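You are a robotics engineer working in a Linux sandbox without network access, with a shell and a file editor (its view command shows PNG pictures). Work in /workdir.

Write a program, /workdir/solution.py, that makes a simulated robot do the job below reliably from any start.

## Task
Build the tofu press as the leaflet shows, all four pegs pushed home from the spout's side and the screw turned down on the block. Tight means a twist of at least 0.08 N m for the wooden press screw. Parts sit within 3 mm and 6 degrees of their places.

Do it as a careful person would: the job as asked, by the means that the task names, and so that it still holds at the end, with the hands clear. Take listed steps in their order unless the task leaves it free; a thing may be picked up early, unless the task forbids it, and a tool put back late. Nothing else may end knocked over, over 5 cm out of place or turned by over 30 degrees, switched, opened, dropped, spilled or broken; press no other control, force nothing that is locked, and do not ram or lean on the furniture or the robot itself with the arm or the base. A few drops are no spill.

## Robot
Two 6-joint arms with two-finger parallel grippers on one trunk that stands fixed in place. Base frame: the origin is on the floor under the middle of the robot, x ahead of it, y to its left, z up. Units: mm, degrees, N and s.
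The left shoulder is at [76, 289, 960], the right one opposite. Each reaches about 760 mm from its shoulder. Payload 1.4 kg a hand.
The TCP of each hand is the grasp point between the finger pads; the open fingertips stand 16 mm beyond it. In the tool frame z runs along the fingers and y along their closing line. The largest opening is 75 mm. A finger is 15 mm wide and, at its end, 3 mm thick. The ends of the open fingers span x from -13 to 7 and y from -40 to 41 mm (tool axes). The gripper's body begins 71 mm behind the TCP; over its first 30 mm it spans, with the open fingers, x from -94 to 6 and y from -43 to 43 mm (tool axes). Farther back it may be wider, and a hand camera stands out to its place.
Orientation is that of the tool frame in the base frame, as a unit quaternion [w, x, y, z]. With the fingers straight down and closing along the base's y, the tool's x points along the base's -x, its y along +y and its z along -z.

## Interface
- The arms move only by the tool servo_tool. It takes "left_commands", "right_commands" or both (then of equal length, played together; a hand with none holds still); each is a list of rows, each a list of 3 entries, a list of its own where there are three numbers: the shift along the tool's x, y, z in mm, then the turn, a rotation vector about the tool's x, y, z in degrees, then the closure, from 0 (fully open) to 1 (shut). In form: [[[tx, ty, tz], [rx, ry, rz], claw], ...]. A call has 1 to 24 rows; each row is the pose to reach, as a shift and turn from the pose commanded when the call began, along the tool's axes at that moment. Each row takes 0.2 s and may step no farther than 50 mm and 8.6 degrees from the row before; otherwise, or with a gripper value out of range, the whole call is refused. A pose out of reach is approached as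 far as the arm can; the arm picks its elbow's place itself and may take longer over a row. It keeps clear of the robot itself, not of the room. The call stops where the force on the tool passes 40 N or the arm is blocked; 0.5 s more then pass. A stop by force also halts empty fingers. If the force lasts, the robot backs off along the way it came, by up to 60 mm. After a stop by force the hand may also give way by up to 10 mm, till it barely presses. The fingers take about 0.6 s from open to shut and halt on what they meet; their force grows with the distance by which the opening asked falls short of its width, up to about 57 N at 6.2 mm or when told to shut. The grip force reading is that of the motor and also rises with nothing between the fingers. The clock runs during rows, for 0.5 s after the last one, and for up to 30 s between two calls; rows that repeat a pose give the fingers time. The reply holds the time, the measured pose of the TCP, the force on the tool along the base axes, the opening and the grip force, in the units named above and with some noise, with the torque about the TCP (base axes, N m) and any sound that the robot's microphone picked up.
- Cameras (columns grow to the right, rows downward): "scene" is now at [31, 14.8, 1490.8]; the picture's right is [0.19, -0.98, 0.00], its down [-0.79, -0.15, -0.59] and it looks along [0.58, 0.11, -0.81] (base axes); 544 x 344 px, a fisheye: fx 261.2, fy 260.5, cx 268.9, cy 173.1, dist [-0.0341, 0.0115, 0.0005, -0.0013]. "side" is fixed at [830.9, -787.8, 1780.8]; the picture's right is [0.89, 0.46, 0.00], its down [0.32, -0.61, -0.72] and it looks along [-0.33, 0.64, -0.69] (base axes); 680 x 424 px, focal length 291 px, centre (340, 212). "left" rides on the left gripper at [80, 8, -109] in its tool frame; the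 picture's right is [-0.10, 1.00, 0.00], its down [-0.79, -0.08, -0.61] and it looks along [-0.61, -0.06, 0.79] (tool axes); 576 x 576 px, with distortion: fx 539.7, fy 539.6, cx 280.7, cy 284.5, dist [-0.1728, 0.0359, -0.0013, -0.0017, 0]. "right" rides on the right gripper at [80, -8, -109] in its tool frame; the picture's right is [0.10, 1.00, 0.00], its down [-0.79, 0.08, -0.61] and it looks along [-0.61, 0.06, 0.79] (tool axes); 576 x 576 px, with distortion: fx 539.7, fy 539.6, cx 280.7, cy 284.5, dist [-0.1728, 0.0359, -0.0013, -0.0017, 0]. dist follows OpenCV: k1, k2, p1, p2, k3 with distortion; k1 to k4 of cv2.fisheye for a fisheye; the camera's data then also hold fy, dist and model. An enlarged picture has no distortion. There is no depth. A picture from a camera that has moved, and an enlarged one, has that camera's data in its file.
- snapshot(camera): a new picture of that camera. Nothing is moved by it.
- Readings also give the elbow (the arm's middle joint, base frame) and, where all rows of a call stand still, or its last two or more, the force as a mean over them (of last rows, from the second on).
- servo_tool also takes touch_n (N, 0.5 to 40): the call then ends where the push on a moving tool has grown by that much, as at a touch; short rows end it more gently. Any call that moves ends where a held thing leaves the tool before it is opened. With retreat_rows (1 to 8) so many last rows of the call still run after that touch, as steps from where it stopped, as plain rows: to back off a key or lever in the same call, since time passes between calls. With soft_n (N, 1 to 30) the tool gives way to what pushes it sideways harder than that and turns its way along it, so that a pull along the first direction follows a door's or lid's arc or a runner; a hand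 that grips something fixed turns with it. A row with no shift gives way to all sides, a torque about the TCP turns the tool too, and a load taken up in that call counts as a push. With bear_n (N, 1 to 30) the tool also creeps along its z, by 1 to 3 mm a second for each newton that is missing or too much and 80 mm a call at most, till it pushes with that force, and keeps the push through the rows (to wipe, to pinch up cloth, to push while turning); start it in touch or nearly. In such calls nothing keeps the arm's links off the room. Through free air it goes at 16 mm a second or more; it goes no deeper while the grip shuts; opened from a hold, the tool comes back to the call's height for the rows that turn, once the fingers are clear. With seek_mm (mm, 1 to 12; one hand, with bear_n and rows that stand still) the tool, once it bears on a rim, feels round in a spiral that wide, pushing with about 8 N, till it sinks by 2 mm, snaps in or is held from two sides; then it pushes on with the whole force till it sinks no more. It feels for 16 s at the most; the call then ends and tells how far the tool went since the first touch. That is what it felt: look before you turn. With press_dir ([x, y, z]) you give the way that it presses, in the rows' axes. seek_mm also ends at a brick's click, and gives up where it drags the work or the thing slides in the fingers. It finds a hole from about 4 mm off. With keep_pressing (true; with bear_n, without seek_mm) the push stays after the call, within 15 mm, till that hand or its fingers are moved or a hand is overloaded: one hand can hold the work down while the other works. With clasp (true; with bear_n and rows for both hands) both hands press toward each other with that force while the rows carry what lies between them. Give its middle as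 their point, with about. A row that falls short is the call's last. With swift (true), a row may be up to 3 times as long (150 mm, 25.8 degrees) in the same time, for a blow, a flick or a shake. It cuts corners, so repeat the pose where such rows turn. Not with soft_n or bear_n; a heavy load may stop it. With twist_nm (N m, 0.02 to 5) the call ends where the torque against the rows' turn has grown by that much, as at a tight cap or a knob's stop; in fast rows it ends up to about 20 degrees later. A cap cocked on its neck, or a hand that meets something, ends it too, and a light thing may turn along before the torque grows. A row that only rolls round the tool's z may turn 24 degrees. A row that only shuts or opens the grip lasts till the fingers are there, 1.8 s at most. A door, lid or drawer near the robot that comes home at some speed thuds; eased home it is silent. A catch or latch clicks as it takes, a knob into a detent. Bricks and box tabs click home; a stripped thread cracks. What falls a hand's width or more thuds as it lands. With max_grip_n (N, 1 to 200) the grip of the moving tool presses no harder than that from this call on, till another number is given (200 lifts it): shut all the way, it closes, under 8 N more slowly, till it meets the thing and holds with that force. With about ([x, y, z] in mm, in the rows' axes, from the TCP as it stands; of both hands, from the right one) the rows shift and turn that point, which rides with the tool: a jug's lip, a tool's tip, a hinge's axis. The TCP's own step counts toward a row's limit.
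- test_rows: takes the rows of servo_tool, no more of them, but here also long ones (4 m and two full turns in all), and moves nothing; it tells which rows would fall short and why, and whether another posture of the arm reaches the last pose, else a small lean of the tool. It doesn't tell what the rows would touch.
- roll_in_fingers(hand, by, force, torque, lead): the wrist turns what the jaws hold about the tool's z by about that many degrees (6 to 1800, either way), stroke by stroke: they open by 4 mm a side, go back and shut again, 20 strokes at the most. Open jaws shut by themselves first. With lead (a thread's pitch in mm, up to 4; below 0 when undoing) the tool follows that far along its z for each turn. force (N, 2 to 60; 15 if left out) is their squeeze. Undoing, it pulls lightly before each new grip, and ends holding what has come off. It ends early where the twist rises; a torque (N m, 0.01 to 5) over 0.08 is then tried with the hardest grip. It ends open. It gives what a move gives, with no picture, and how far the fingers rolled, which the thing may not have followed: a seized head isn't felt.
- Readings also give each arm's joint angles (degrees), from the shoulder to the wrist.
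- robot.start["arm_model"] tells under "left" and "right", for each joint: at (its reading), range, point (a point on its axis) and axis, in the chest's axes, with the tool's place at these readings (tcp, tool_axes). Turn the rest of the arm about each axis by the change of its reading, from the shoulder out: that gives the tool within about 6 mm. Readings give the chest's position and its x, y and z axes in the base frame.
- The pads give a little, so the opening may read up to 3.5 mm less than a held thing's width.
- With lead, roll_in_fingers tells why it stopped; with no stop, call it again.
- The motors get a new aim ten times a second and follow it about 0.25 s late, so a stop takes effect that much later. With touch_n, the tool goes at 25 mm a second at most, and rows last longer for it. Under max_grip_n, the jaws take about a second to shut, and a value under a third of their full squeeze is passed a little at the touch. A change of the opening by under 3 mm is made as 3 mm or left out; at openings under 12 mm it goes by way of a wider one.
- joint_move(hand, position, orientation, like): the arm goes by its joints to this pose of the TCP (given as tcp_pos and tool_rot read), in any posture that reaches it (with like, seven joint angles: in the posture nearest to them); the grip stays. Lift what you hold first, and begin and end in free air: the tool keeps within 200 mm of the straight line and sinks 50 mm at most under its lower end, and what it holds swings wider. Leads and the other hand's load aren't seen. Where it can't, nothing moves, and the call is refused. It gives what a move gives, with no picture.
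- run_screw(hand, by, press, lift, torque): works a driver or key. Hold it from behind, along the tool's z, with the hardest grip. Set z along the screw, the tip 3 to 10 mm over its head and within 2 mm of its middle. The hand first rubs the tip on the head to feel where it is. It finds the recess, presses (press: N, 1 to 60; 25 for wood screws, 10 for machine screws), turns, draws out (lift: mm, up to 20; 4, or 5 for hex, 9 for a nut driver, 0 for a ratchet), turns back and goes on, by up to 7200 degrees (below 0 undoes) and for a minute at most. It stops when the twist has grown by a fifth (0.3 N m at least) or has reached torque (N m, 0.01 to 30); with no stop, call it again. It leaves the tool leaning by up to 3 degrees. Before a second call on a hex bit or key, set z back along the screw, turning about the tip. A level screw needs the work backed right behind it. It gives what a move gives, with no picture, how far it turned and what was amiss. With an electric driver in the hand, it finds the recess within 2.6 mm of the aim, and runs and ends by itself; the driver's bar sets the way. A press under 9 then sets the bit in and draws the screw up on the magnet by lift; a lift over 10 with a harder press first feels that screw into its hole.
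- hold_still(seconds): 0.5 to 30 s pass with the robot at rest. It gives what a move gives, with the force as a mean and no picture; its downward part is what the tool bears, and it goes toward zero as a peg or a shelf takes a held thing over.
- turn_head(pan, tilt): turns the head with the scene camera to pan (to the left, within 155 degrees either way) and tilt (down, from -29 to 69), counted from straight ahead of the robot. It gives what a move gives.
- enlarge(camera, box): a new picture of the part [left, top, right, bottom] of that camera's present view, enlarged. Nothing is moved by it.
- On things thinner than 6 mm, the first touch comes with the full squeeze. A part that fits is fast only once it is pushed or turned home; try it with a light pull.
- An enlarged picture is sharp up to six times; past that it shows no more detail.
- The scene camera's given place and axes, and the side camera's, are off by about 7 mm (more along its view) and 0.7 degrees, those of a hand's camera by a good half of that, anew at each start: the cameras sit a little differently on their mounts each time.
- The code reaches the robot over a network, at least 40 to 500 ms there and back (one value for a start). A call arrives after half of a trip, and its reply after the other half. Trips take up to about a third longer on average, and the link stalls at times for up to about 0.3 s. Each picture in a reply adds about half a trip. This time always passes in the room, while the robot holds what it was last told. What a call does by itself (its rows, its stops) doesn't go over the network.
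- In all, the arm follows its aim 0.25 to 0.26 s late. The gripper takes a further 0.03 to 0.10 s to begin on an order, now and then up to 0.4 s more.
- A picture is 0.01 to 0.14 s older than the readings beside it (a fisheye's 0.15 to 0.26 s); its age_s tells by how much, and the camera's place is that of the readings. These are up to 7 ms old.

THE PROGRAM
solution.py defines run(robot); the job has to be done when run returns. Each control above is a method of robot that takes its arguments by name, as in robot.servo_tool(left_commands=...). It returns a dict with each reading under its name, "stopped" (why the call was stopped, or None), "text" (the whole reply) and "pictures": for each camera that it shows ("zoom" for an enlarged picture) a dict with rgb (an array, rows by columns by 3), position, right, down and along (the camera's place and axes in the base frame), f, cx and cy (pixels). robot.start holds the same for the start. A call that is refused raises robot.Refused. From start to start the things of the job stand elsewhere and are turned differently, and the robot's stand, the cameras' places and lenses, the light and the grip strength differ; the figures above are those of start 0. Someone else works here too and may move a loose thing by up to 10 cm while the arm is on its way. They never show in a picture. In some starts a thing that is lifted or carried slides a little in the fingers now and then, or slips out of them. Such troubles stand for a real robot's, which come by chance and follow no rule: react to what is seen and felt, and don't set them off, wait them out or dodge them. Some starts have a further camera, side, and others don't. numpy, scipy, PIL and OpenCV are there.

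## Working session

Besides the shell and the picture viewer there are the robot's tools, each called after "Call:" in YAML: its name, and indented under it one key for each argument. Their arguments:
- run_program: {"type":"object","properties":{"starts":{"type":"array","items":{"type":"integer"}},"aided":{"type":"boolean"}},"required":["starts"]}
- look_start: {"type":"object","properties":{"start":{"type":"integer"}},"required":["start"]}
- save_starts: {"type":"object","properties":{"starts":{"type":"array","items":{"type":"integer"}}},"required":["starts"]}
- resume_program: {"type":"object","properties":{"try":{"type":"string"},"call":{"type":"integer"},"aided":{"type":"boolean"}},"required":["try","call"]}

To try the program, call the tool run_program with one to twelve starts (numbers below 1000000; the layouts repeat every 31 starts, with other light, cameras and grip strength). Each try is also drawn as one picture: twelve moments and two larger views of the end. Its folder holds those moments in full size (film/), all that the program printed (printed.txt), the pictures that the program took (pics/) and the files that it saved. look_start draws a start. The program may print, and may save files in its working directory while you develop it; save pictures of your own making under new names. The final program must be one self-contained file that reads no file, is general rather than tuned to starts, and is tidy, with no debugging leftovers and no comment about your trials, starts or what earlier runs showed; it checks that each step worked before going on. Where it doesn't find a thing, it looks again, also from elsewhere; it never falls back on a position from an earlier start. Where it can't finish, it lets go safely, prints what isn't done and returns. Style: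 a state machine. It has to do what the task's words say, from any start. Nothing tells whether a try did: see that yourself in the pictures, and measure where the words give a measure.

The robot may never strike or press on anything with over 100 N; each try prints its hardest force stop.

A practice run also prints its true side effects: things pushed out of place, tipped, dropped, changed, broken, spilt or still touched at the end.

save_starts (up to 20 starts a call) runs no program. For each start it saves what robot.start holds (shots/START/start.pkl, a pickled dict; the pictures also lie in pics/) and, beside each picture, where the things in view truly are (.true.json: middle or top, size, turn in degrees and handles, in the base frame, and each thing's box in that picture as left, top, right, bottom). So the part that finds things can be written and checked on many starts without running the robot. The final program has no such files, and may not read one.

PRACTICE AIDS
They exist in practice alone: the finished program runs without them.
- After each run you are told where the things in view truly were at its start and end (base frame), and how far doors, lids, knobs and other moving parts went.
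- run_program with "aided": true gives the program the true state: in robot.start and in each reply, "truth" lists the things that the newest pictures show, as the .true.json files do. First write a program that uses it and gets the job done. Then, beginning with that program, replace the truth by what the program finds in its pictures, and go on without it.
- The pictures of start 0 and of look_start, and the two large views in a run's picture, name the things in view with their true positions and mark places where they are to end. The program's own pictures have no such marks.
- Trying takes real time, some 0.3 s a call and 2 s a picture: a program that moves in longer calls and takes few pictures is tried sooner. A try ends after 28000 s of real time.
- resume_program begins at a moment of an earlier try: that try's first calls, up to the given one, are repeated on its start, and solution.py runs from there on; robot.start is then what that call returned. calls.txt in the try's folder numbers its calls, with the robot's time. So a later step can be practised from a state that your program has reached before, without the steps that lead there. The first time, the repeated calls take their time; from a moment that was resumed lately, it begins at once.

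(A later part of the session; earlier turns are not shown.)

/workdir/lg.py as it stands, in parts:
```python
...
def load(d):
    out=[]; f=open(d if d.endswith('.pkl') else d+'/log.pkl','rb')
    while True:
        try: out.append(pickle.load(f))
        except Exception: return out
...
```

```bash
cd /workdir; cat src/60_plan.py
```

```text
# ---------------------------------------------------------------- the leaflet's steps

class Step:
    """One part's place in the press, and how it gets there.

    It enters so many mm (depth) before its seat. With a lean (degrees toward x and toward y), one corner goes
    in first, well inside the opening (inset), and is then led to the walls. Hosts are (earlier step, point):
    the place follows where those parts truly are at these points. Gates are depths at which it meets more edges.
    """

    def __init__(self, kind, at, depth, corner=(0, 0), lean=(0, 0), inset=(0, 0), hosts=(), gates=(), way=-EZ, on="base"):
        self.kind, self.place, self.depth, self.way, self.on = KIND[kind], frame(at), depth, way, on
        self.corner, self.lean, self.inset, self.hosts, self.gates = vec(*corner), vec(*lean), vec(*inset), hosts, gates
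        self.signs = list(itertools.product(*[BOTH if angle else (1,) for angle in lean]))
        self.turns = frames(np.zeros(3), about(2, np.arange(0, 360, 20))) if kind == "screw" else self.kind.turns
        self.tip, self.shorts = (vec(70, 0, 0), (0, 12, depth - 22)) if kind == "peg" else (vec(0, 0, 0), (0,))

    def pose(self, left, signs=(1, 1), inset=0.0, lean=0.0):
        """The part's pose relative to its seat with so many mm left to go, and these shares of inset and lean."""
        toward_x, toward_y = lean * self.lean * signs
        T = turned(np.eye(4), (-toward_y, toward_x, 0), np.append(self.corner * signs, 0))
        return shifted(T, np.append(-inset * self.inset * signs, 0) - left * self.way)

    def hover(self, signs, height=4.0):
        return self.pose(self.depth + height, signs, 1, 1)

    def entry(self, signs):
        """The poses from the hover to where the part is caught in the opening."""
        if not self.lean.any():
            return [self.pose(self.depth - 6)]
        return [self.pose(self.depth - down, signs, inset, lean) for down, inset, lean in
                ((2, 1, 1), (4, -0.8, 1), (5, -0.8, 0.55), (6.5, -0.7, 0.15), (7.5, 0, 0))]


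def leaflet():
    steps = [Step("long board", (x, 0, 18), 8, (6, 95), (14, 1.5), (3, 2.5)) for x in (GROOVE_X, -GROOVE_X)]
    sides = steps[:2]
    steps += [Step("end board", (0, y, 26), 60, (70, 6), (0, 12), (0, 3), gates=(30,),
                   hosts=[(side, vec(side.place[0, 3], y, 70)) for side in sides]) for y in (-SLOT_Y, SLOT_Y)]
    steps += [Step(kind, (0, 0, z), 86 - z, (39, 64), (7, 4), (3, 3)) for kind, z in (("grate", 26), ("lid", 42))]
    steps += [Step("block", (0, 0, 92), 9, hosts=[(steps[-1], vec(0, 0, 96))])]
    posts = [Step("upright", (0, y, 18), 41, (10, 17), (10, 7), (3, 3)) for y in (SOCKET_Y, -SOCKET_Y)]
    steps += posts + [Step("peg", (-40.7, y, 43), 50, gates=(39, 19), way=EX) for y in (-SOCKET_Y, SOCKET_Y)]
    beam = Step("beam", (0, 0, 127), 49, (10.7, 136.7), (10, 0), (-3, 0),
                hosts=[(post, vec(0, post.place[1, 3], 176)) for post in posts])
    steps += [beam] + [Step("peg", (-41, post.place[1, 3], 154), 39, way=EX,
                            hosts=[(post, vec(0, post.place[1, 3], 154))]) for post in posts[::-1]]
    return steps + [Step("screw", (0, 0, 143), 6, hosts=[(beam, vec(0, 0, 149))])]


STEPS = leaflet()
HOLDER = Step("screw", (-107, -87.4, 7), 19.3, on="left tray")


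# ---------------------------------------------------------------- choosing grips and ways

Move = collections.namedtuple("Move", "cost arm part grip width start end signs short", defaults=[0])
Ends = collections.namedtuple("Ends", "costs routes twins")
DOWN = np.diag([-1.0, 1, -1])


class Planner:
    """Finds an arm and a grip that suit both where a part lies and where it is to go."""
    STANDOFF, LIFT, RAKE, ROOM = 42.0, 24.0, 48.0, 18.0

    def __init__(self, world):
        self.world = world

    def free(self, poses, balls, bodies, enough=8.0):
        """Distance of balls that ride with each of some poses from the bodies and the table."""
        centres = balls[:, :3] @ poses[:, :3, :3].transpose(0, 2, 1) + poses[:, None, :3, 3]
        above = centres[..., 2] - self.world.table.pose[2, 3]
        before = np.polyval(self.world.edge, centres[..., 1]) - 20 - centres[..., 0]
        table = np.where(before > 0, np.hypot(before, np.maximum(above, 0)), above) - balls[:, 3]
        return np.minimum(table.min(1), self.world.clearance(centres, balls[:, 3], bodies, enough))

    def rate(self, arm, part, rest, routes, local, widths):
        """Drawback, by route, twin and grip, of holding a part at rest and along a route of poses."""
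        poses = rest @ local
        stations = [poses, poses @ frame((0, 0, -self.STANDOFF))] + [T @ local for route in routes for T in route]
        stations = np.array(stations)
        q, room = arm.solve(stations)
        tilt = np.degrees(np.arccos(-np.clip(stations[..., 2, 2], -1, 1)))
        costs = 0.2 * np.maximum(18 - room, 0) + 0.04 * np.maximum(tilt - 45, 0) + 0.1 * np.maximum(q[..., 0] - 55, 0)
        costs[(room < 5) | (tilt > 85) | (q[..., 0] > 88)] = np.inf
        owners = np.repeat(np.arange(len(routes)), [len(route) for route in routes])
        alive = np.isfinite(costs[:2].max(0)) & np.any([np.isfinite(costs[2:][owners == k].max(0)) for k in range(len(routes))], 0)
        bodies = self.world.obstacles(part)
        for index, station in enumerate(stations):
            for width in np.unique(widths):
                chosen = alive & (widths == width) & np.isfinite(costs[index])
                if chosen.any():
                    free = self.free(station[chosen], hand_balls(width + 7 * (index < 2)), bodies)
                    costs[index][chosen] += np.where(free < 0.8, np.inf, 0.5 * np.maximum(5 - free, 0))
            if index < 2:
                alive &= np.isfinite(costs[index])
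        costs[:, ~alive] = np.inf
        return np.array([np.vstack([costs[:2], costs[2:][owners == k]]).max(0) for k in range(len(routes))])

    def ends(self, part, rest, routes, turns, wanted=None):
        """For each arm and grip: the least drawback, and the route and twin that have it."""
        grips, widths, _ = part.kind.grips
        costs, choices = np.full((2, len(grips)), np.inf), np.zeros((2, len(grips), 2), int)
        for k, arm in enumerate(self.world.arms):
            chosen = np.arange(len(grips)) if wanted is None else np.flatnonzero(wanted[k])
            if len(chosen):
                rated = self.rate(arm, part, rest, routes, turns[:, None] @ grips[chosen], widths[chosen])
                flat = rated.reshape(-1, len(chosen))
                costs[k, chosen], choices[k, chosen] = flat.min(0), np.transpose(np.unravel_index(flat.argmin(0), rated.shape[:2]))
        return Ends(costs, choices[..., 0], turns[choices[..., 1]])

    def resting(self, part, pose, wanted=None):
        return self.ends(part, pose, [[shifted(pose, self.LIFT * EZ)]], part.kind.turns, wanted)

    def seated(self, part, step, seat, wanted=None, short=0):
        routes = [[seat @ step.hover(signs, 14), seat @ step.entry(signs)[0]] for signs in step.signs]
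        return self.ends(part, seat @ step.pose(short), routes, step.turns, wanted)

    def _best(self, part, first, last, end=np.eye(4), signs=(None,)):
        grips, widths, drawbacks = part.kind.grips
        total = first.costs + last.costs + drawbacks
        k, g = np.unravel_index(total.argmin(), total.shape)
        if np.isinf(total[k, g]):
            return None
        return Move(total[k, g], self.world.arms[k], part, grips[g], widths[g], first.twins[k, g],
                    end @ last.twins[k, g], signs[last.routes[k, g]])

    def direct(self, part, step, seat, first):
        """A move straight into a seat, if there is one. A peg may be left short of it, to be pushed home."""
        moves = {short: self._best(part, first, self.seated(part, step, seat, np.isfinite(first.costs), short), signs=step.signs)
                 for short in step.shorts}
        moves = [move._replace(cost=move.cost + 0.12 * short, short=short) for short, move in moves.items() if move]
        return min(moves, key=lambda move: move.cost, default=None)

    def poke(self, peg):
        """The arm, and the tool's pose in the frame of a peg's seat, whose shut fingertips push the peg home."""
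        seat, bodies, options = self.world.seat(peg.step), self.world.obstacles(peg), []
        angles = np.array(list(itertools.product(range(-45, 46, 15), (-24, -12, 0, 12, 24), (50, 60, 70, 80))))
        R = about(0, angles[:, 0]) @ about(2, angles[:, 1]) @ about(1, -angles[:, 2]) @ DOWN
        local = frames(-R @ vec(-4, 0, 16), R)
        stations = np.array([seat @ frame((-back, 0, 0)) @ local for back in (0, 30, 55)])
        free = np.min([self.free(poses, hand_balls(0), bodies) for poses in stations], 0)
        for arm in self.world.arms:
            room = arm.solve(stations)[1].min(0)
            costs = 0.2 * np.maximum(22 - room, 0) + np.maximum(6 - free, 0) + np.abs(angles - (0, 0, 72)) @ (0.01, 0.05, 0.08)
            options += [(cost, arm, pose) for cost, pose, ok in zip(costs, local, (room > 4) & (free > 1)) if ok]
        if not options:
            raise Trouble("the peg is out of reach")
        return min(options, key=lambda option: option[0])[1:]

    def spots(self, part, R, lane, margin):
        """Some free places at which a part could be laid in this attitude, the handiest first."""
        world, kind = self.world, part.kind
        spots = np.array([(x, y, 0.0) for x in range(260, 640, 12) for y in range(-700, 701, 12)])
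        reach = np.abs((kind.shape.corners - kind.centre) @ R.T).max(0)[:2] + margin
        grid = np.array([(x, y, 0) for x in np.linspace(-reach[0], reach[0], int(reach[0] / 5))
                         for y in np.linspace(-reach[1], reach[1], int(reach[1] / 5))])
        grid = grid[kind.shape.distance((grid + 3 * EZ - np.ptp(kind.shape.corners @ R[2]) / 2 * EZ) @ R + kind.centre) < margin + 2]
        spots = spots[[cv2.pointPolygonTest(world.top, (x, y), True) > reach.max() for x, y, _ in spots]]
        spots = spots[(spots[:, 1] + reach[1] < lane[0]) | (spots[:, 1] - reach[1] > lane[1]) | (spots[:, 0] - reach[0] > lane[2])]
        ranges = np.min([np.linalg.norm(spots[:, :2] - arm.root[:2], axis=1) for arm in world.arms], 0)
        noise = world.rng.uniform(0, 160, len(spots))
        spots = spots[np.argsort(np.abs(ranges - 360) + 0.3 * np.linalg.norm((spots - part.middle)[:, :2], axis=1) + noise)]
        spots[:, 2] = world.level(spots)
        spots = spots[np.ptp(world.level((spots[:, None] + grid).reshape(-1, 3)).reshape(len(spots), -1), axis=1) < 1]
        for height in (2.5, 12):
            if len(spots):
                spots = spots[world.clearance(spots[:, None] + grid + height * EZ, np.zeros(1), world.obstacles(part), 3) > 2]
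        return spots[np.unique(np.int32(np.linspace(0, 1, 16) ** 2 * (len(spots) - 1)))] if len(spots) else spots

    def stopover(self, part, onward, lane, first):
        """A move to a free place from which one of the onward grips can take the part."""
        wanted, found = np.isfinite(first.costs) | np.isfinite(onward), []
        attitudes = [R for R in part.kind.attitudes if part.kind.steady(R)]
        attitudes = attitudes[::len(attitudes) // 24 + 1]
        for margin in (15, 7):
            for spots in itertools.zip_longest(*[self.spots(part, R, lane, margin) for R in attitudes]):
                for pose in [part.kind.resting(R, spot) for R, spot in zip(attitudes, spots) if spot is not None]:
                    there = self.resting(part, pose, wanted)
                    move = self._best(part, first, there, pose)
                    later = (there.costs + onward + part.kind.grips[2]).min()
                    if move and np.isfinite(later):
                        found.append(move._replace(cost=move.cost + later))
                if len(found) > 5:
                    break
            if found:
                return min(found, key=lambda move: move.cost)
        return None

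    def rests(self, part):
        """The part as it lies; and a standing board rocked toward the robot, as the fingers will rock it."""
        T = part.world()
        if part.name not in ("long board", "end board") or T[2, 2] < 0.9 or part.parent is not self.world.table:
            return [T]
        axis = T[:3, 1] if part.name == "long board" else T[:3, 0]
        return [T, turned(T, -9 * axis * np.sign(axis[1]), T[:3, 3] + 7 * EZ)]

    def toward(self, part, step, berth=None):
        """The next move that brings a part nearer to its place, and the step that this move completes."""
        seat = self.world.seat(step, berth)
        for rest in self.rests(part):
            first = self.resting(part, rest)
            if np.isfinite(first.costs).any():
                move = self.direct(part, step, seat, first) if berth is None else None
                if move is None:
                    onward = self.seated(part, step, seat, None, step.shorts[-1]).costs
                    move, step = self.stopover(part, onward, self.lane(berth), first), None
                return move and move._replace(start=inverse(part.world()) @ rest @ move.start), step
        return None, None

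    def lane(self, berth=None):
        """What is to stay free for the base: from y to y, and up to which x."""
        x, y = np.array([T[:2, 3] for T in (self.world.base.world(), berth) if T is not None]).T
        return y.min() - 172, y.max() + 172, x.max() + 100

    def berth(self):
        """Where the base is to stand so that an arm reaches all of the press; None if it stands well."""
        world, now = self.world, self.world.base.world()

        def stretch(T):
            return min(length((T[:3, 3] - arm.root)[:2]) for arm in world.arms)

        poses = []
        for y in now[1, 3] + np.arange(-60, 61, 5):
            yaw = np.mean([heading(tray.world()[:3, 0]) for tray in world.trays])
            poses.append(frame((max(np.polyval(world.edge, y) + 100, 462), y, now[2, 3]), turn(yaw * EZ)))
        balls = world.base.kind.balls
        free = world.clearance(np.array([carry(T, balls[:, :3]) for T in poses]), balls[:, 3], world.trays)
        costs = [5 * max(14 - room, 0) + 0.3 * abs(T[1, 3] - now[1, 3]) + max(stretch(T) - 470, 0) for T, room in zip(poses, free)]
        best = poses[np.argmin(costs)]
        good = abs(now[0, 3] - best[0, 3]) < 16 and stretch(now) < max(stretch(best), 470) + 18 and abs(gap(now, best)[1][2]) < 12
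        return None if good else best

    def blockers(self, berth):
        """Loose parts in the way of the base and of the hand that draws it, the nearest to the robot first."""
        world = self.world
        sweep = Shape("honey", add=[box((-170, 85), 155, (0, 60))])
        ghosts = [Fixture(sweep, world.table, inverse(world.table.pose) @ between(world.base.world(), berth, share))
                  for share in np.linspace(0, 1.08, 6)]
        loose = [part for part in world.known() if part.parent is world.table and part not in world.parts[:3]]
        return sorted((part for part in loose if world.clearance(carry(part.world(), part.kind.balls[:, :3])[None],
                                                                 part.kind.balls[:, 3], ghosts)[0] < 8),
                      key=lambda part: part.middle[0])

    def haul(self, berth):
        base = self.world.base
        route = [between(base.world(), berth, share) for share in (0.5, 1)]
        first = self.ends(base, base.world(), [route + [berth @ frame((-35, 0, 0))]], base.kind.turns)
        return self._best(base, first, first, berth)

    def hook(self, part):
        """The arm and the tool's pose with which to rake a part nearer, and by how much."""
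        world, T, best = self.world, part.world(), (0, None)
        if len(self.rests(part)) > 1 or np.isfinite(self.resting(part, T).costs).any():
            return None
        for arm, axis, tilt in itertools.product(world.arms, [a for a in range(3) if abs(T[2, a]) < 0.5], (25, 35, 45, 55)):
            toward = unit((arm.root - part.middle) * (1, 1, 0))
            inward = unit(T[:3, axis] * (1, 1, 0)) * np.sign(T[:3, axis] @ toward)
            offsets = carry(T, part.shape.corners) - part.middle
            edge = part.middle + inward * (offsets @ inward).min() + offsets[:, 2].max() * EZ
            R = turn(heading(-inward) * EZ) @ turn(-tilt * EY) @ DOWN
            pose = frame(edge - 5 * inward - R @ vec(7, 0, 16 - 11 / np.cos(np.radians(tilt))), R)
            ghost = np.array([carry(shifted(T, d * inward), part.kind.balls[:, :3]) for d in range(10, 111, 10)])
            others = [body for body in world.obstacles(part) if body not in world.trays]
            inland = (ghost[..., 0] - np.polyval(world.edge, ghost[..., 1])).min(1) > 40
            pull = 10 * np.argmin(np.append(inland & (world.clearance(ghost, part.kind.balls[:, 3], others) > 9), False))
            room = arm.solve(np.array([pose, shifted(pose, 40 * EZ), shifted(pose, pull * inward)]))[1].min()
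            free = self.free(pose[None], hand_balls(self.RAKE), world.obstacles(part))[0]
            worth = (inward @ toward) * pull * (room > 8) * (free > -2) * (1 - tilt / 200 + min(free, 5) / 20)
            if worth > max(best[0], 15):
                best = worth, (arm, part, pose, (pull + 6) * inward)
        return best[1]

    def opening(self, move, pose):
        """The opening that leaves the fingers the most room on both sides at a tool pose."""
        gaps = np.arange(3.0, 10.1)
        stations = np.array([pose @ frame((0, 0, -back)) for back in (0, 8, 16, 25)])
        bodies = self.world.obstacles(move.part) + [Fixture(move.part.shape, self.world.table, inverse(self.world.table.pose) @ pose @ inverse(move.grip))]
        free = [self.free(stations, hand_balls(move.width + 2 * g), bodies, 12).min() + 0.15 * g for g in gaps]
        return min(move.width + 2 * gaps[np.argmax(free)], Arm.OPEN)

    def _raised(self, arm, q, height):
        """The posture with the tool higher, and drawn in as far as the arm needs."""
        T = shifted(arm.forward(q), height * EZ)
        inward = unit((arm.root - T[:3, 3]) * (1, 1, 0))
        postures, room = arm.solve(np.array([shifted(T, inward * d) for d in range(0, 200, 8)]))
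        return postures[np.argmax(room > 4)] if height and room.max() > 4 else q

    def way(self, arm, goal, opening):
        """Postures (raised, raised over the goal, the goal) through which the arm gets there without touching anything."""
        first, later = (hand_balls(round(width)) for width in (arm.width, arm.width if arm.held else opening))
        if arm.held:
            first = later = np.vstack([first, np.c_[carry(arm.held.pose, arm.held.kind.balls[:, :3]), arm.held.kind.balls[:, 3]]])
        bodies, heights = self.world.obstacles(arm.held), (0, 20, 45, 75, 110, 160, 220)

        def free(start, end, balls):
            return self.free(arm.forward(np.array([start] + arm.spaced(start, [end], 18, 7))), balls, bodies, self.ROOM + 2)

        ups, costs = [[self._raised(arm, q, h) for h in heights] for q in (arm.q, goal)], []
        for q, raised, balls in zip((arm.q, goal), ups, (first, later)):
            rooms = [free(q, up, balls) for up in raised]
            costs.append([h + 60 * max(min(room[0], self.ROOM) - 2.5 - room.min(), 0) for h, room in zip(heights, rooms)])
        best = np.inf, None
        for i, j in sorted(itertools.product(range(len(heights)), repeat=2), key=lambda pair: costs[0][pair[0]] + costs[1][pair[1]]):
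            if costs[0][i] + costs[1][j] >= best[0]:
                break
            room = free(ups[0][i], ups[1][j], first if later is first else np.vstack([first, later])).min()
            cost = costs[0][i] + costs[1][j] + 30 * max(self.ROOM - room, 0)
            if cost < best[0]:
                best = cost, (ups[0][i], ups[1][j], goal)
        return best[1]
```

```bash
cd /workdir; cat src/70_skills.py src/x_dev.py; cat v.sh dev.sh sh.py rp.py
```

```text
# ---------------------------------------------------------------- handling the parts

class Hands:
    """What the arms can do: go somewhere, take hold, fit a part, let go."""

    def __init__(self, world):
        self.world, self.planner = world, Planner(world)

    def travel(self, arm, goal, opening):
        """Go through free air to a posture, slowing down at each corner of the way; the fingers move once they are clear."""
        path, last = [], arm.q
        for k, corner in enumerate(self.planner.way(arm, goal, opening)):
            if np.abs(corner - last).max() > 0.1:
                count = int(1.25 * len(arm.spaced(last, [corner], 44, 7.6))) + 2
                share = np.arange(1, count + 1) / count
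                path += list(last + (corner - last) * (share - np.sin(2 * np.pi * share) / 4 / np.pi)[:, None])
            last = corner
            if k == 0 and not arm.held and abs(opening - arm.width) > 2:
                arm.follow(path)
                path, arm.claw = [], 1 - opening / arm.OPEN
        arm.follow(path)
        if arm.held:
            self.check_hold(arm)
            arm.held.shake([1.5, 0.1, 1.5, 0.2, 2.5, 0.2])

    def park(self, arm):
        if np.abs(arm.q - arm.parking).max() > 8:
            self.travel(arm, arm.parking, arm.width)

    def clear(self, arm):
        """Let go of anything between the fingers, draw them back and park."""
        if np.abs(arm.q - arm.parking).max() > 8:
            arm.ease()
            arm.held = None
            if arm.claw == 1 and arm.width > 3:
                arm.jaws(arm.width + 14)
            arm.glide([arm.pose @ frame((0, 0, -Planner.STANDOFF))], 8, free=False)
            self.park(arm)

    def go(self, arm, pose, opening=0.0):
        """Bring the tool to a pose, with the other arm out of the way."""
        goal, room = arm.solve(pose)
        if room < -3:
            raise Trouble(f"the {arm.name} arm does not reach")
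        for other in self.world.arms:
            if other is not arm:
                self.park(other)
        self.travel(arm, goal, opening)

    def check_hold(self, arm):
        if arm.width < arm.span - 2.5:
            raise Trouble(f"the {arm.held.name} has slipped out of the {arm.name} hand")

    def confirm(self, arm, *parts):
        """Look at parts with a hand; if that does not bear them out, with the head as well."""
        verdict = self.world.look(arm, watch=parts)
        for part in parts:
            if not verdict.get(part) and not self.world.look(None, part.middle, watch=parts).get(part):
                raise Trouble(f"the {part.name} is not where it was expected")

    def take(self, move):
        """Put the open fingers around a part, as it is seen from near by, and shut them on it."""
        arm, part = move.arm, move.part
        if part.parent is self.world.table:
            part.shake([1.5, 1.5, 0, 0, 0, 1.5])
        offset = move.start @ move.grip

        def tool(back=0.0):
            return part.world() @ offset @ frame((0, 0, -back))

        opening = self.planner.opening(move, tool())
        self.go(arm, tool(Planner.STANDOFF), opening)
        self.confirm(arm, part)
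        arm.glide([tool(30)], 5)
        arm.settle(tool(30), 2.0, 2)
        arm.glide([tool()], 7)
        arm.settle(tool(), 2.0, 2)
        arm.jaws(0)
        if not -5 < arm.width - move.width < 2.5:
            arm.jaws(opening)
            raise Trouble(f"the {arm.name} hand has missed the {part.name}")
        arm.span = arm.width
        if part is not self.world.base:
            seen = inverse(arm.pose) @ tool()
            pinched = frame(seen[:3, 3] * (1, 0, 1), turn(turn_of(seen) * EY))
            part.put(arm.pose @ pinched @ inverse(move.grip), [1.2, 0.25, 1.2, 0.5, 2, 0.5], arm.hand, np.zeros(3))
            arm.held, part.step = part, None

    def lift(self, arm, height=Planner.LIFT):
        arm.load = arm.held.kind.weight
        arm.glide([shifted(arm.pose, height * EZ)], 6)
        self.check_hold(arm)
        self.confirm(arm, arm.held)

    def let_go(self, move):
        """Open the fingers and draw them back the way they point."""
        arm = move.arm
        arm.ease()
        arm.held = None
        arm.jaws(self.planner.opening(move, arm.pose))
        arm.glide([arm.pose @ frame((0, 0, -Planner.STANDOFF))], 8)

    def lay_down(self, move):
        arm, part = move.arm, move.part

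        def tool(height):
            return shifted(move.end, height * EZ) @ inverse(part.pose)

        self.go(arm, tool(Planner.LIFT))
        self.confirm(arm, part)
        arm.glide([tool(5)], 6)
        arm.glide([tool(-2.5)], 2.5, free=False)
        self.world.lay(part, part.world(), 2, 2)
        self.let_go(move)
        self.confirm(arm, part)

    def drag(self, move):
        """Slide the base, held by its spout, over the table."""
        arm, base = move.arm, self.world.base
        offset = inverse(arm.pose) @ base.world()
        for _ in range(3):
            shift, rot = gap(base.world(), move.end)
            if length(shift[:2]) < 15 and abs(rot[2]) < 7:
                break
            weight = BASE_WEIGHT + sum(part.kind.weight for part in self.world.parts if part.parent is base)
            arm.glide([move.end @ inverse(offset)], 9, push=(0.68 * weight * unit(shift * (1, 1, 0)), offset[:3, 3]), free=False)
            self.world.lay(base, arm.pose @ offset, 4, 3)
        self.let_go(move)
        self.confirm(arm, base)

    def rake(self, arm, part, pose, pull):
        """Hook the open fingers behind a part that is too far to be gripped, and draw it nearer."""
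        def tool(height):
            return shifted(part.world() @ offset, height * EZ)

        offset = inverse(part.world()) @ pose
        self.go(arm, tool(40), Planner.RAKE)
        self.confirm(arm, part)
        arm.glide([tool(24)], 5)
        arm.settle(tool(24), 2.0, 2)
        arm.glide([tool(0)], 6)
        start = arm.pose
        arm.glide([shifted(tool(0), pull)], 9, push=(0.8 * unit(pull), vec(0, 0, 12)), free=False)
        moved = (arm.pose[:3, 3] - start[:3, 3]) * (1, 1, 0)
        self.world.lay(part, shifted(part.world(), moved - 8 * unit(pull)), 5, 5)
        arm.glide([shifted(arm.pose, 4 * EZ - 6 * unit(pull)), shifted(arm.pose, 45 * EZ)], 8)
        self.confirm(arm, part)

    def push_home(self, peg):
        """Push a peg that is caught in its hole with the shut fingertips, ever harder, until its head is home."""
        world = self.world
        arm, local = self.planner.poke(peg)

        def tool(back):
            return world.seat(peg.step) @ frame((-back, 0, 0)) @ local

        def left():
            return -(inverse(world.seat(peg.step)) @ arm.pose @ inverse(local))[0, 3]

        self.go(arm, tool(world.left(peg) + 22))
        self.confirm(arm, peg)
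        arm.glide([tool(world.left(peg) + 7)], 5)
        arm.settle(tool(world.left(peg) + 7), 2.0, 3, vec(-4, 0, 16)[None])
        for force in (1, 3, 6, 9):
            arm.glide([tool(-1.5)], 4, push=(force * world.seat(peg.step)[:3, 0], vec(-4, 0, 16)), free=False)
            if left() < 0.8 and force > 1:
                break
        peg.put(world.seat(peg.step) @ peg.step.pose(max(left(), 0)) @ peg.twin, [1.5, 0.4, 0.4, 0.5, 0.5, 0.5], world.base)
        world.base.shake([1.5, 0.7, 0, 0, 0, 0.4])
        arm.glide([tool(30)], 6, free=False)
        self.confirm(arm, peg)


class Fitting:
    """Brings a held part into its seat."""

    def __init__(self, hands, move, step):
        self.hands, self.world, self.move, self.step = hands, hands.world, move, step
        self.arm, self.part, self.host = move.arm, move.part, hands.world.host(step)
        self.signs = move.signs

    def tool(self, relative):
        """The tool's pose that puts the part in a pose relative to its seat."""
        return self.world.seat(self.step) @ relative @ self.move.end @ inverse(self.part.pose)

    def relative(self):
        return inverse(self.world.seat(self.step)) @ self.part.world() @ inverse(self.move.end)

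    def left(self):
        return -self.relative()[:3, 3] @ self.step.way

    def tips(self):
        """The part's leading corners in the tool's frame."""
        corners = np.array([self.step.tip + np.append(self.step.corner * signs, 0) for signs in itertools.product(BOTH, BOTH)])
        return carry(self.part.pose @ inverse(self.move.end), corners)

    def observe(self):
        self.hands.confirm(self.arm, self.part)
        self.world.look(None, carry(self.arm.pose, self.tips().mean(0)), watch=[self.part])

    def align(self):
        step, arm = self.step, self.arm
        within = 1.6 + 1.2 * np.abs(step.way)
        arm.glide([self.tool(step.hover(self.signs))], 4)
        self.observe()
        arm.settle(self.tool(step.hover(self.signs)), within, 4, self.tips())

    def enter(self):
        self.arm.glide([self.tool(pose) for pose in self.step.entry(self.signs)], 2.5, free=False)

    def press(self, poses, force, pace=5.0):
        way = self.world.seat(self.step)[:3, :3] @ self.step.way
        self.arm.glide([self.tool(pose) for pose in poses], pace, push=(force * way, self.tips().mean(0)), free=False)
        self.hands.check_hold(self.arm)

    def wiggle(self, left, size):
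        """Poses that circle and rock about the part's way."""
        first, second = np.roll(np.abs(self.step.way), 1), np.roll(np.abs(self.step.way), 2)
        reach = max(self.step.corner.max(), 25)
        return [shifted(turned(self.step.pose(left), 40 * size / reach * np.sin(2 * angle) * self.step.way, self.step.tip),
                        size * (np.cos(angle) * first + np.sin(angle) * second))
                for angle in np.linspace(0, 2 * np.pi, 9)] + [self.step.pose(left)]

    def descend(self):
        """Go on in stages, wiggling and pushing harder where the part sticks. Tells whether it got home."""
        stalls, end = 0, self.move.short
        while self.left() > end + 1 and stalls < 4:
            before = self.left()
            goal = max([before - 18, end - 1] + [gate - 5 for gate in self.step.gates if gate < before - 2])
            if stalls:
                self.press(self.wiggle(max(before - 3, end - 1), 1.5 + stalls), 1.0 + 1.5 * stalls, 3)
            else:
                self.press([self.step.pose(goal)], 0.0)
            stalls = stalls + 1 if before - self.left() < min(2.0, before - end - 1) else 0
            if stalls == 1 or self.left() <= end + 1:
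                self.part.shake([0.5, 0.1, 0.5, 0.3, 1, 0.3])
                self.host.shake([0.4, 0.4, 0, 0, 0, 0.15])
                self.observe()
        return self.left() < (self.step.shorts[-1] + 4 if self.part.name == "peg" else 1.8)

    def withdraw(self):
        self.arm.glide([self.tool(self.step.pose(max(self.left(), self.step.depth + 2)))], 5, free=False)

    def run(self):
        self.hands.go(self.arm, self.tool(self.step.hover(self.signs, 14)))
        self.hands.confirm(self.arm, self.part)
        for _ in range(5):
            self.align()
            self.enter()
            if self.descend():
                break
            self.withdraw()
        else:
            raise Trouble(f"the {self.part.name} does not go in")
        home = self.world.seat(self.step) @ self.step.pose(max(self.left(), 0) * (self.part.name == "peg")) @ self.move.end
        self.part.put(between(self.part.world(), home, 0.7), [0.6, 0.6, 0.8, 0.5, 0.5, 0.5], self.host)
        self.part.step, self.part.twin = self.step, self.move.end
        self.hands.let_go(self.move)
        self.hands.confirm(self.arm, self.part)


# ================================================================ development only
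import pickle, time, os, io, traceback
np.set_printoptions(precision=1, suppress=True, linewidth=200)
_JQ = [cv2.IMWRITE_JPEG_QUALITY, 97, cv2.IMWRITE_JPEG_SAMPLING_FACTOR, cv2.IMWRITE_JPEG_SAMPLING_FACTOR_444]
def _table():
    t = {k: v for k, v in globals().items() if isinstance(v, (type, Shape, Step)) and k[0] != '_'}
    for n in ('KINDS', 'STEPS', 'FINGERS'):
        for i, v in enumerate(globals()[n]): t[(n, i)] = v
    return t
_T = _table(); _I = {id(v): k for k, v in _T.items()}
def dumps(obj, robot):
    f = io.BytesIO(); p = pickle.Pickler(f, 4)
    p.persistent_id = lambda o: 'robot' if o is robot else _I.get(id(o))
    p.dump(obj); return f.getvalue()
def loads(data, robot):
    u = pickle.Unpickler(io.BytesIO(data)); u.persistent_load = lambda k: robot if k == 'robot' else _T[k]
    return u.load()
class Logged:
    def __init__(s, robot, n=0):
        s._r = robot; s.Refused = robot.Refused; s.start = robot.start; s.n = n; s.clock = 0; s.truth = None
        s._f = open('log.pkl', 'wb'); s.txt = open('dev.txt', 'w'); s._put('start', {}, robot.start)
        os.makedirs('ov', exist_ok=True); os.makedirs('ck', exist_ok=True)
    def _put(s, name, kw, r):
        d = {k: v for k, v in r.items() if k != 'pictures'}; s.last = r; s.clock = r.get('clock', s.clock); d['n'] = s.n
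        d['pictures'] = {k: dict({a: b for a, b in c.items() if a != 'rgb'}, jpg=cv2.imencode('.jpg', c['rgb'], _JQ)[1]) for k, c in r.get('pictures', {}).items()}
        pickle.dump((name, kw, d, 0), s._f); s._f.flush()
    def say(s, *a): print('%4d %6.1f' % (s.n, s.clock), *a, file=s.txt, flush=True)
    def __getattr__(s, name):
        def call(**kw):
            try: r = getattr(s._r, name)(**kw)
            except s.Refused as e: s.say('REFUSED', name, e); raise
            s.n += 1; s._put(name, kw, r)
            if r.get('stopped'): s.say('STOPPED', r['stopped'])
            t = r.get('text', '')
            for line in t.split('\n'):
                if any(k in line.lower() for k in ('thud', 'click', 'crack', 'sound', 'heard')): s.say('SOUND', line[:200])
            return r
        return call
def overlay(picture, bodies, covers=(), text=''):
    im = np.clip(picture.rgb, 0, 255); im = (255 * (np.clip(im / np.percentile(im, 99), 0, 1)) ** 0.8).astype(np.uint8)
    m = Marks(picture, list(bodies), covers)
    if len(m.point):
        o, w = picture.edges_near(m, 4); q = (w * np.exp(-0.5 * (o / 1.3) ** 2)).max(1)
        for p, k in zip(m.pixel, q):
            cv2.circle(im, (int(p[0] * 16), int(p[1] * 16)), 14, (0, 255, 0) if k > .35 else (255, 0, 255), -1, cv2.LINE_AA, 4)
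    cv2.putText(im, text, (3, 16), 0, .6, (0, 0, 0), 3); cv2.putText(im, text, (3, 16), 0, .6, (255, 255, 0), 1)
    return im
def _wrap(cls, name):
    def deco(f):
        old = getattr(cls, name); setattr(cls, name, lambda s, *a, **k: f(old, s, *a, **k))
    return deco
def _rel(f):
    T = f.relative(); return 'rel %s %s tips %s' % (T[:3, 3], turn_of(T), carry(T, f.step.tip + np.append(f.step.corner * f.signs, 0)) - f.step.tip - np.append(f.step.corner * f.signs, 0))
def instrument():
    @_wrap(World, 'picture')
    def _(old, w, *a, **k):
        w.robot.pic = old(w, *a, **k); return w.robot.pic
    @_wrap(World, '_fitted')
    def _(old, w, *a, **k):
        fit = old(w, *a, **k); w.robot.fits.append(fit); return fit
    @_wrap(World, 'look')
    def _(old, w, arm=None, *a, **k):
        r = w.robot; r.fits = []; open('ck/l%04d.pkl' % (r.n + 1), 'wb').write(dumps((w, arm, a, k), r)); t = time.process_time()
        before = {p: p.pose for p in w.known()}; hand = arm and arm.pose
        v = old(w, arm, *a, **k); t = time.process_time() - t; sc = {}
        for f in r.fits:
            for b in f.count:
                if f.count[b] >= 10: sc[b] = f.score[b]
        moved = ' '.join('%s%s%s' % (p.name[:5], *gap(before[p], p.pose)) for p in before if np.abs(carry(before[p], p.shape.corners) - carry(p.pose, p.shape.corners)).max() > 1.5)
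        r.say('  look', arm.name if arm else 'head', '%.1fs' % t, ' '.join('%s%s%d' % (getattr(b, 'name', 'F').replace(' board', '').replace(' tray', '')[:5], ':' if v.get(b, True) else '!', 100 * x) for b, x in sc.items()), 'hand %s%s' % gap(hand, arm.pose) if arm else '', '|', moved)
        covers = [c for o in w.arms for c in o.covers if o is not arm]
        im = overlay(r.pic, w.known() + (arm.fingers if arm else []), covers, '%d %s' % (r.n, r.job.state))
        cv2.imwrite('ov/%04d.jpg' % r.n, im[:, :, ::-1]); return v
    @_wrap(World, 'study')
    def _(old, w, tiles):
        r = w.robot; open('ck/s%04d.pkl' % r.n, 'wb').write(dumps(w, r)); before = {p: p.middle for p in w.known()}; t = time.process_time()
        old(w, tiles); t = time.process_time() - t
        r.say('  survey %.0fs missing' % t, [p.name for p in w.parts if not p.known], 'moved', [(p.name, p.middle - before[p]) for p in before if length(p.middle - before[p]) > 3])
        cv2.imwrite('ov/%04d_s.jpg' % r.n, overlay(Survey(w, tiles).picture, w.known(), [c for a in w.arms for c in a.covers])[:, :, ::-1])
    @_wrap(Arm, 'follow')
    def _(old, a, path, push=None, free=True):
        if not len(path): return
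        try: old(a, path, push, free)
        finally: a.world.robot.say('    move', a.name[0], len(path), 'err %s %s' % gap(a.forward(path[-1]), a.pose), 'push %s' % push[0] if push else '', 'bias', a.bias, 'F', vec(*a.world.robot.last[a.name + '_force']) if a.name + '_force' in a.world.robot.last else '', 'w', a.width)
    @_wrap(Arm, 'jaws')
    def _(old, a, *x, **k):
        p = a.pose; old(a, *x, **k); a.world.robot.say('  jaws', x, '->', a.width, 'hand %s%s' % gap(p, a.pose))
    for name in ('align', 'enter', 'press', 'observe', 'withdraw'):
        @_wrap(Fitting, name)
        def _(old, f, *a, name=name, **k):
            out = old(f, *a, **k); f.world.robot.say('  ' + name.upper(), _rel(f)); return out
    @_wrap(Job, 'advance')
    def _(old, job):
        r = job.world.robot; open('ck/j%04d_%s.pkl' % (r.n, job.state), 'wb').write(dumps(job, r)); r.say(job.state.upper()); was, n = job.state, job.troubles
        old(job); m = job.move
        if job.troubles > n: r.say('TROUBLE')
        if was == 'choose' and job.state == 'fetch':
            T = m.part.world() @ m.start @ m.grip
            r.say('PLAN', m.part.name, m.arm.name, 'cost %.1f w%d' % (m.cost, m.width), T[:3, 3], T[:3, 2], 'step', STEPS.index(job.step) if job.step in STEPS else None, m.signs, m.short)
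        if was == 'fit' and job.troubles == n:
            r.say('SEATED', m.part.name, *gap(job.world.base.world() @ job.step.place @ m.end, m.part.world()))
    old_init = Trouble.__init__
    def init(s, *a): old_init(s, *a); _LOG[0].say('TROUBLE:', *a)
    Trouble.__init__ = init
_LOG = []
STOP = lambda job: False
RESUME = None
def run(robot):
    instrument()
    if RESUME:
        import glob
        key = robot.start.get('clock')
        path = RESUME if isinstance(RESUME, str) else min(RESUME.items(), key=lambda kv: abs(kv[0] - key))[1]
        r = Logged(robot, int(os.path.basename(path)[1:5])); job = loads(open(path, 'rb').read(), r)
    else:
        r = Logged(robot); job = Job(r)
    _LOG.append(r); r.job = job
    try:
        while job.state and not STOP(job): job.advance()
    except Exception:
        r.say(traceback.format_exc()); print(traceback.format_exc()[-400:])
    print('steps', sum(p.step is not None for p in job.world.parts), 'troubles', job.troubles, 'calls', r.n, 'clock', r.clock, 'cpu %.0f' % time.process_time())
#!/bin/bash
# v.sh dir from to : the dev log between two call numbers
awk -v a=$2 -v b=${3:-99999} '$1>=a && $1<=b' runs/$1/dev.txt | sed 's/bias \[[^]]*\]//; s/np.float64//; s/   */  /g' | cut -c1-${4:-200}
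#!/bin/bash
# dev.sh 'extra python' : builds the instrumented solution.py
cd /workdir; ./build.sh; cat prog.py src/x_dev.py > devprog.py; (cat devprog.py; echo "$1") > solution.py; python -c "import ast;ast.parse(open('solution.py').read())"
import sys,cv2,lg
d=sys.argv[1]; cols=int(sys.argv[2]); sc=float(sys.argv[3])
import glob
ims=[cv2.imread(sorted(glob.glob('runs/%s/ov/%04d*.jpg'%(d,int(n))))[0])[:,:,::-1] for n in sys.argv[4:]]
ims=[cv2.resize(i,None,fx=576/i.shape[0],fy=576/i.shape[0],interpolation=cv2.INTER_AREA) for i in ims]
lg.sheet(ims,cols,'m',sc)
# replay helper: rp.load(dir, n) -> world, arm, args, kwargs, with a robot that hands out the logged pictures
import devprog, pickle, glob
from devprog import *
import lg
class Rep:
    class Refused(Exception): pass
    def __init__(s,d):
        s.L={e[2]['n']:e for e in lg.load(d)}; s.n=0
        st=min(s.L); s.start=dict(s.L[st][2])
    def enlarge(s,**k):
        s.n+=1; return dict(pictures=dict(zoom=lg.pic(s.L[s.n][2]['pictures']['zoom'])))
_R={}
def look_at(d,n):
    r=_R.setdefault(d,None) or Rep(d); _R[d]=r; r.n=n-1
    return loads(open('%s/ck/l%04d.pkl'%(d,n),'rb').read(),r)
def job_at(d,n):
    r=_R.setdefault(d,None) or Rep(d); _R[d]=r; r.n=n
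    return loads(open(sorted(glob.glob('%s/ck/j%04d_*.pkl'%(d,n)))[0],'rb').read(),r)
```

```bash
cd /workdir; ls runs | tail -12; ./v.sh 014_start1 145 162; echo; ./v.sh 014_start11 76 92; echo; ./v.sh 014_start8 90 104; python sh.py 014_start1 3 1 152 ; cp pics/m.png pics/m1.png; python sh.py 014_start11 3 1 81; cp pics/m.png pics/m2.png; python sh.py 014_start8 3 1 95; python - <<'E'
import cv2,numpy as np
a=[cv2.imread('pics/%s.png'%n) for n in ('m1','m2','m')]
a=[i[:576,:576] for i in a]
cv2.imwrite('pics/m.png',np.hstack(a))
E
```

```text
010_start8
011_start1
011_start11
011_start13
012_start0
013_start1
013_start11
013_start13
014_start1
014_start11
014_start13
014_start8
 146  283.2  jaws ((32.0),) -> 32.0 hand [ 0.  -0.  0.1][ 0.  0. -0.]
 147  285.5  move l 6 err [-1.1  2.8 -2.1] [0.1 0.1 0.1]  F [-0.4 -0.3 -0.5] w 32.0
 148  285.5  look left 0.2s left:88 base:83 long:86 long:91 end:89 hand [-0.2 -1.8 -0.6][ 0.  0.1 -0.2] | 
 148  285.5 SEATED end board [-0.1 -0.9  0.3] [ 0.1  0.2 -0.1]
 148  285.5 CHOOSE
 148  285.5 PLAN grate right cost 3.7 w14 [ 353.2 -346.5  765.2] [-0.  0. -1.] step 4 (-1, -1) 0
 148  285.5 FETCH
 150  293.6  move l 27 err [ 1.1 -1.7  1.7] [-0.1 -0.1  0.1]  F [ 0.8 -0.2  0. ] w 32.0
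 151  298.8  move r 18 err [-0.9 -0.3 -0.1] [-0.2  0.2 -0.3]  F [-1.1 -0.8  0.8] w 34.0
 152  298.8  look right 0.2s right:85 base:49 grate:79 lid:84 hand [-0.3 -0.2 -0.2][ 0.2 -0.  0.2] | 
 153  300.9  move r 3 err [-1.4 -0.2  0.8] [0.  0.1 0.1]  F [-1.2  0.6 -0.5] w 34.0
 154  302.9  move r 5 err [2.7 0.1 1.5] [-0.  -0.3  0. ]  F [ 1.7 -0.6 -0.4] w 34.0
 155  304.0  move r 1 err [ 0.3  0.  -0.1] [-0.  -0.2  0. ]  F [-0.2  0.4 -0.1] w 34.0
 156  305.3  jaws (0,) -> 13.1 hand [0.3 0.  0. ][-0.  0. -0.]
 157  307.2 STOPPED stopped in row 6 (right hand): the held thing left the tool; the commanded pose is now the measured one
 158  308.2 TROUBLE: the right arm was stopped: stopped in row 6 (right hand): the held thing left the tool; the commanded pose is now the measured one
 158  308.2  move r 5 err [ 1.6  0.2 -0.3] [-0.  -0.2  0. ]  F [-0.6 -0.6  0.1] w 0.0
 158  308.2 TROUBLE

  76  158.8  jaws ((32.0),) -> 32.3 hand [-1.1  0.7 -0. ][ 0.1  0.2 -0. ]
  77  161.0  move l 6 err [-3.2 -1.3 -5.6] [ 0.4  0.8 -0.1]  F [-3.4  1.4 -0.7] w 32.3
  78  161.0  look left 0.1s right:65 base:89 beam:76 grate:87 uprig:91 uprig:81 lid:77 long:76 hand [ 2.1  1.3 -0.3][-0.1 -0.  0.2] | 
  78  161.0 SEATED long board [ 0.1 -0.1  0.2] [-0.  0.1  0.2]
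  78  161.0 CHOOSE
  78  161.0 PLAN long board left cost 1.3 w17 [616.7 317.4 801.4] [ 0.5 -0.  -0.9] step 1 (-1, -1) 0
  78  161.0 FETCH
  79  163.4  move l 4 err [ 0.7 -0.9 -1.3] [ 0.  -0.1 -0.2]  F [1.4 0.2 0. ] w 32.3
  80  168.5  move l 21 err [-0.1  0.  3.5] [-0.1 -0.3  0. ]  F [0.1 0.2 0.2] w 23.5
  81  168.5  look left 0.1s left:51 long:89 hand [ 1.1  0.8 -0.2][-0.2 -0.  0.3] | 
  82  170.5  move l 3 err [-1.  1.1 -0.4] [0.  0.2 0.1]  F [-0.9 -0.3  0.2] w 23.5
  83  172.5  move l 5 err [ 8.6  0.9 24.2] [ 0.1 -2.7  0. ]  F [-1.8 -0.2  6.3] w 23.5
  84  174.8  move l 7 err [ 9.4  0.9 23.9] [ 0.1 -3.1  0.1]  F [-3.7  0.5  8.1] w 23.5
  85  177.2  move l 7 err [ 9.1  0.7 23.8] [ 0.2 -3.1  0.1]  F [-2.8 -0.2  6.1] w 23.5
  86  178.3  jaws (0,) -> 0.0 hand [ 0.5 -1.7 -0.2][-0.5 -0.  -0.2]
  88  180.8 TROUBLE: the left arm was stopped: out of reach
  88  180.8 TROUBLE

  91  199.2  jaws ((23.3),) -> 23.7 hand [-0.1  0.  -0. ][-0.  0. -0.]
  92  201.3  move l 6 err [ 0.4  0.7 -3.8] [-0.  0.3  0.1]  F [-0.7  1.8  0.4] w 23.7
  93  201.3  look left 0.1s right:73 base:79 uprig:88 uprig:95 lid:85 long:89 hand [ 0.7 -0.2  1.1][ 0.  -0.1 -0.1] | 
  93  201.3 SEATED long board [-0.2  0.4  0.4] [-0.2  0.1 -0. ]
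  93  201.3 CHOOSE
  93  201.3 PLAN long board left cost 1.3 w17 [661.1 289.5 799.1] [ 0.6 -0.  -0.8] step 1 (1, -1) 0
  93  201.3 FETCH
  94  206.6  move l 20 err [ 0.3  0.2 -0. ] [-0.2  0.1 -0. ]  F [1.2 0.4 0.2] w 23.7
  95  206.6  look left 0.1s left:74 long:83 hand [ 0.2  2.4 -1.1][0.  0.1 0.1] | 
  96  208.4  move l 3 err [-1.5  0.9  1.3] [-0.  -0.1  0.1]  F [ 1.2 -0.8  1.4] w 23.7
  97  210.4  move l 5 err [-10.3  0.4  -2.4] [0.1 2.1 0. ]  F [ 1.1 -0.8  0.6] w 23.7
  98  211.8  move l 3 err [-10.  -1.3  -8.1] [-0.3  2.4 -0.3]  F [ 0.  -0.9  0.1] w 23.7
  99  213.5  move l 4 err [-3.1  0.3 -2. ] [0.2 0.9 0.1]  F [ 0.3  0.9 -0.1] w 23.7
 100  214.5  jaws (0,) -> 0.0 hand [ 0.3 -0.3 -0.3][-0.  -0.1  0. ]
 101  215.6  jaws ((23.3),) -> 23.1 hand [-0.3  0.  -0.2][0.  0.1 0. ]
 101  215.6 TROUBLE: the left hand has missed the long board
 101  215.6 TROUBLE
```

View /workdir/pics/m.png

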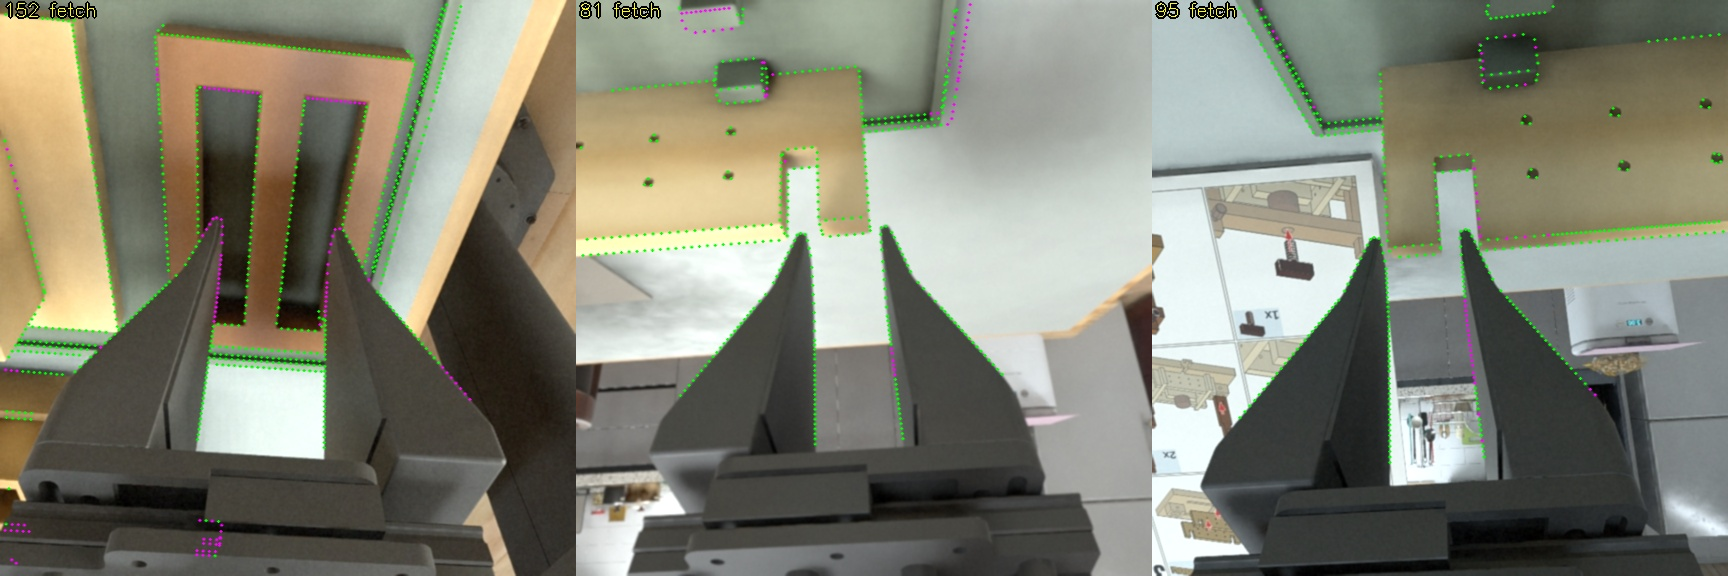

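```bash
cd /workdir; cat lg.py; python - <<'E'
import lg
L={e[2]['n']:e for e in lg.load('runs/014_start11')}
for n in (81,82,83): print(n,L[n][0],list(L[n][2]['pictures']), L[n][2]['text'][:700] if n==83 else '')
E
ls runs/014_start11 runs/014_start11/pics | head -30
```

```text
import pickle,cv2,numpy as np
def load(d):
    out=[]; f=open(d if d.endswith('.pkl') else d+'/log.pkl','rb')
    while True:
        try: out.append(pickle.load(f))
        except Exception: return out
def pic(c):
    c=dict(c); c['rgb']=cv2.imdecode(c['jpg'],1); return c
def shots(L,cam=None):
    """(camera, picture, last readings)"""
    last=None; out=[]
    for n,kw,r,dt in L:
        if 'left_tcp_pos' in r: last=r
        if n=='enlarge' and (cam is None or kw['camera']==cam): out.append((kw['camera'],pic(r['pictures']['zoom']),last))
    return out
def sheet(ims,cols,name,scale=1):
    ims=[cv2.resize(i,None,fx=scale,fy=scale,interpolation=cv2.INTER_AREA if scale<1 else cv2.INTER_CUBIC) for i in ims]
    H=max(i.shape[0] for i in ims); W=max(i.shape[1] for i in ims); M=np.zeros(((len(ims)+cols-1)//cols*H,cols*W,3),np.uint8)
    for k,i in enumerate(ims): M[k//cols*H:k//cols*H+i.shape[0],k%cols*W:k%cols*W+i.shape[1]]=i
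    cv2.imwrite('/workdir/pics/'+name+'.png',M[:,:,::-1])
81 enlarge ['zoom'] 
82 servo_tool [] 
83 servo_tool [] clock: 172.5
left_tcp_pos: [629.3, 308.3, 834.6]
left_tool_rot: [0.313, -0.007, 0.95, 0.002]
left_force: [-1.8, -0.2, 6.3]
left_ft_torque: [0.03, 0.03, 0.06]
left_gripper_width: 23.5
left_grasp_force: 0.1
left_joint angles: [-0.9, 49.8, 0.0, 71.6, 22.1, 89.9, 0.0]
left_elbow: [280.7, 303.2, 1131.1]
right_tcp_pos: [230.5, -529.8, 1011.4]
right_tool_rot: [0.001, 0.0, 1.0, -0.004]
right_force: [1.4, 0.1, 0.6]
right_ft_torque: [-0.02, 0.02, 0.0]
right_gripper_width: 49.6
right_grasp_force: 0.0
right_joint angles: [-46.9, 9.2, 0.0, 87.4, 83.0, 90.2, -46.9]
right_elbow: [102.9, -345.1, 1221.0]
left joints allow a turn about the tool's z of: [120.0, -120.0]
chest position: [-0.1, -0.0, 960.0]
chest
runs/014_start11:
calls.txt
ck
dev.txt
film
film.png
log.pkl
ov
pics
printed.txt
solution.py

runs/014_start11/pics:
000_left.json
000_left.png
000_right.json
000_right.png
000_scene.json
000_scene.png
000_side.json
000_side.png
005_scene.json
005_scene.png
006_zoom.json
006_zoom.png
007_zoom.json
007_zoom.png
008_zoom.json
008_zoom.png
009_zoom.json
```

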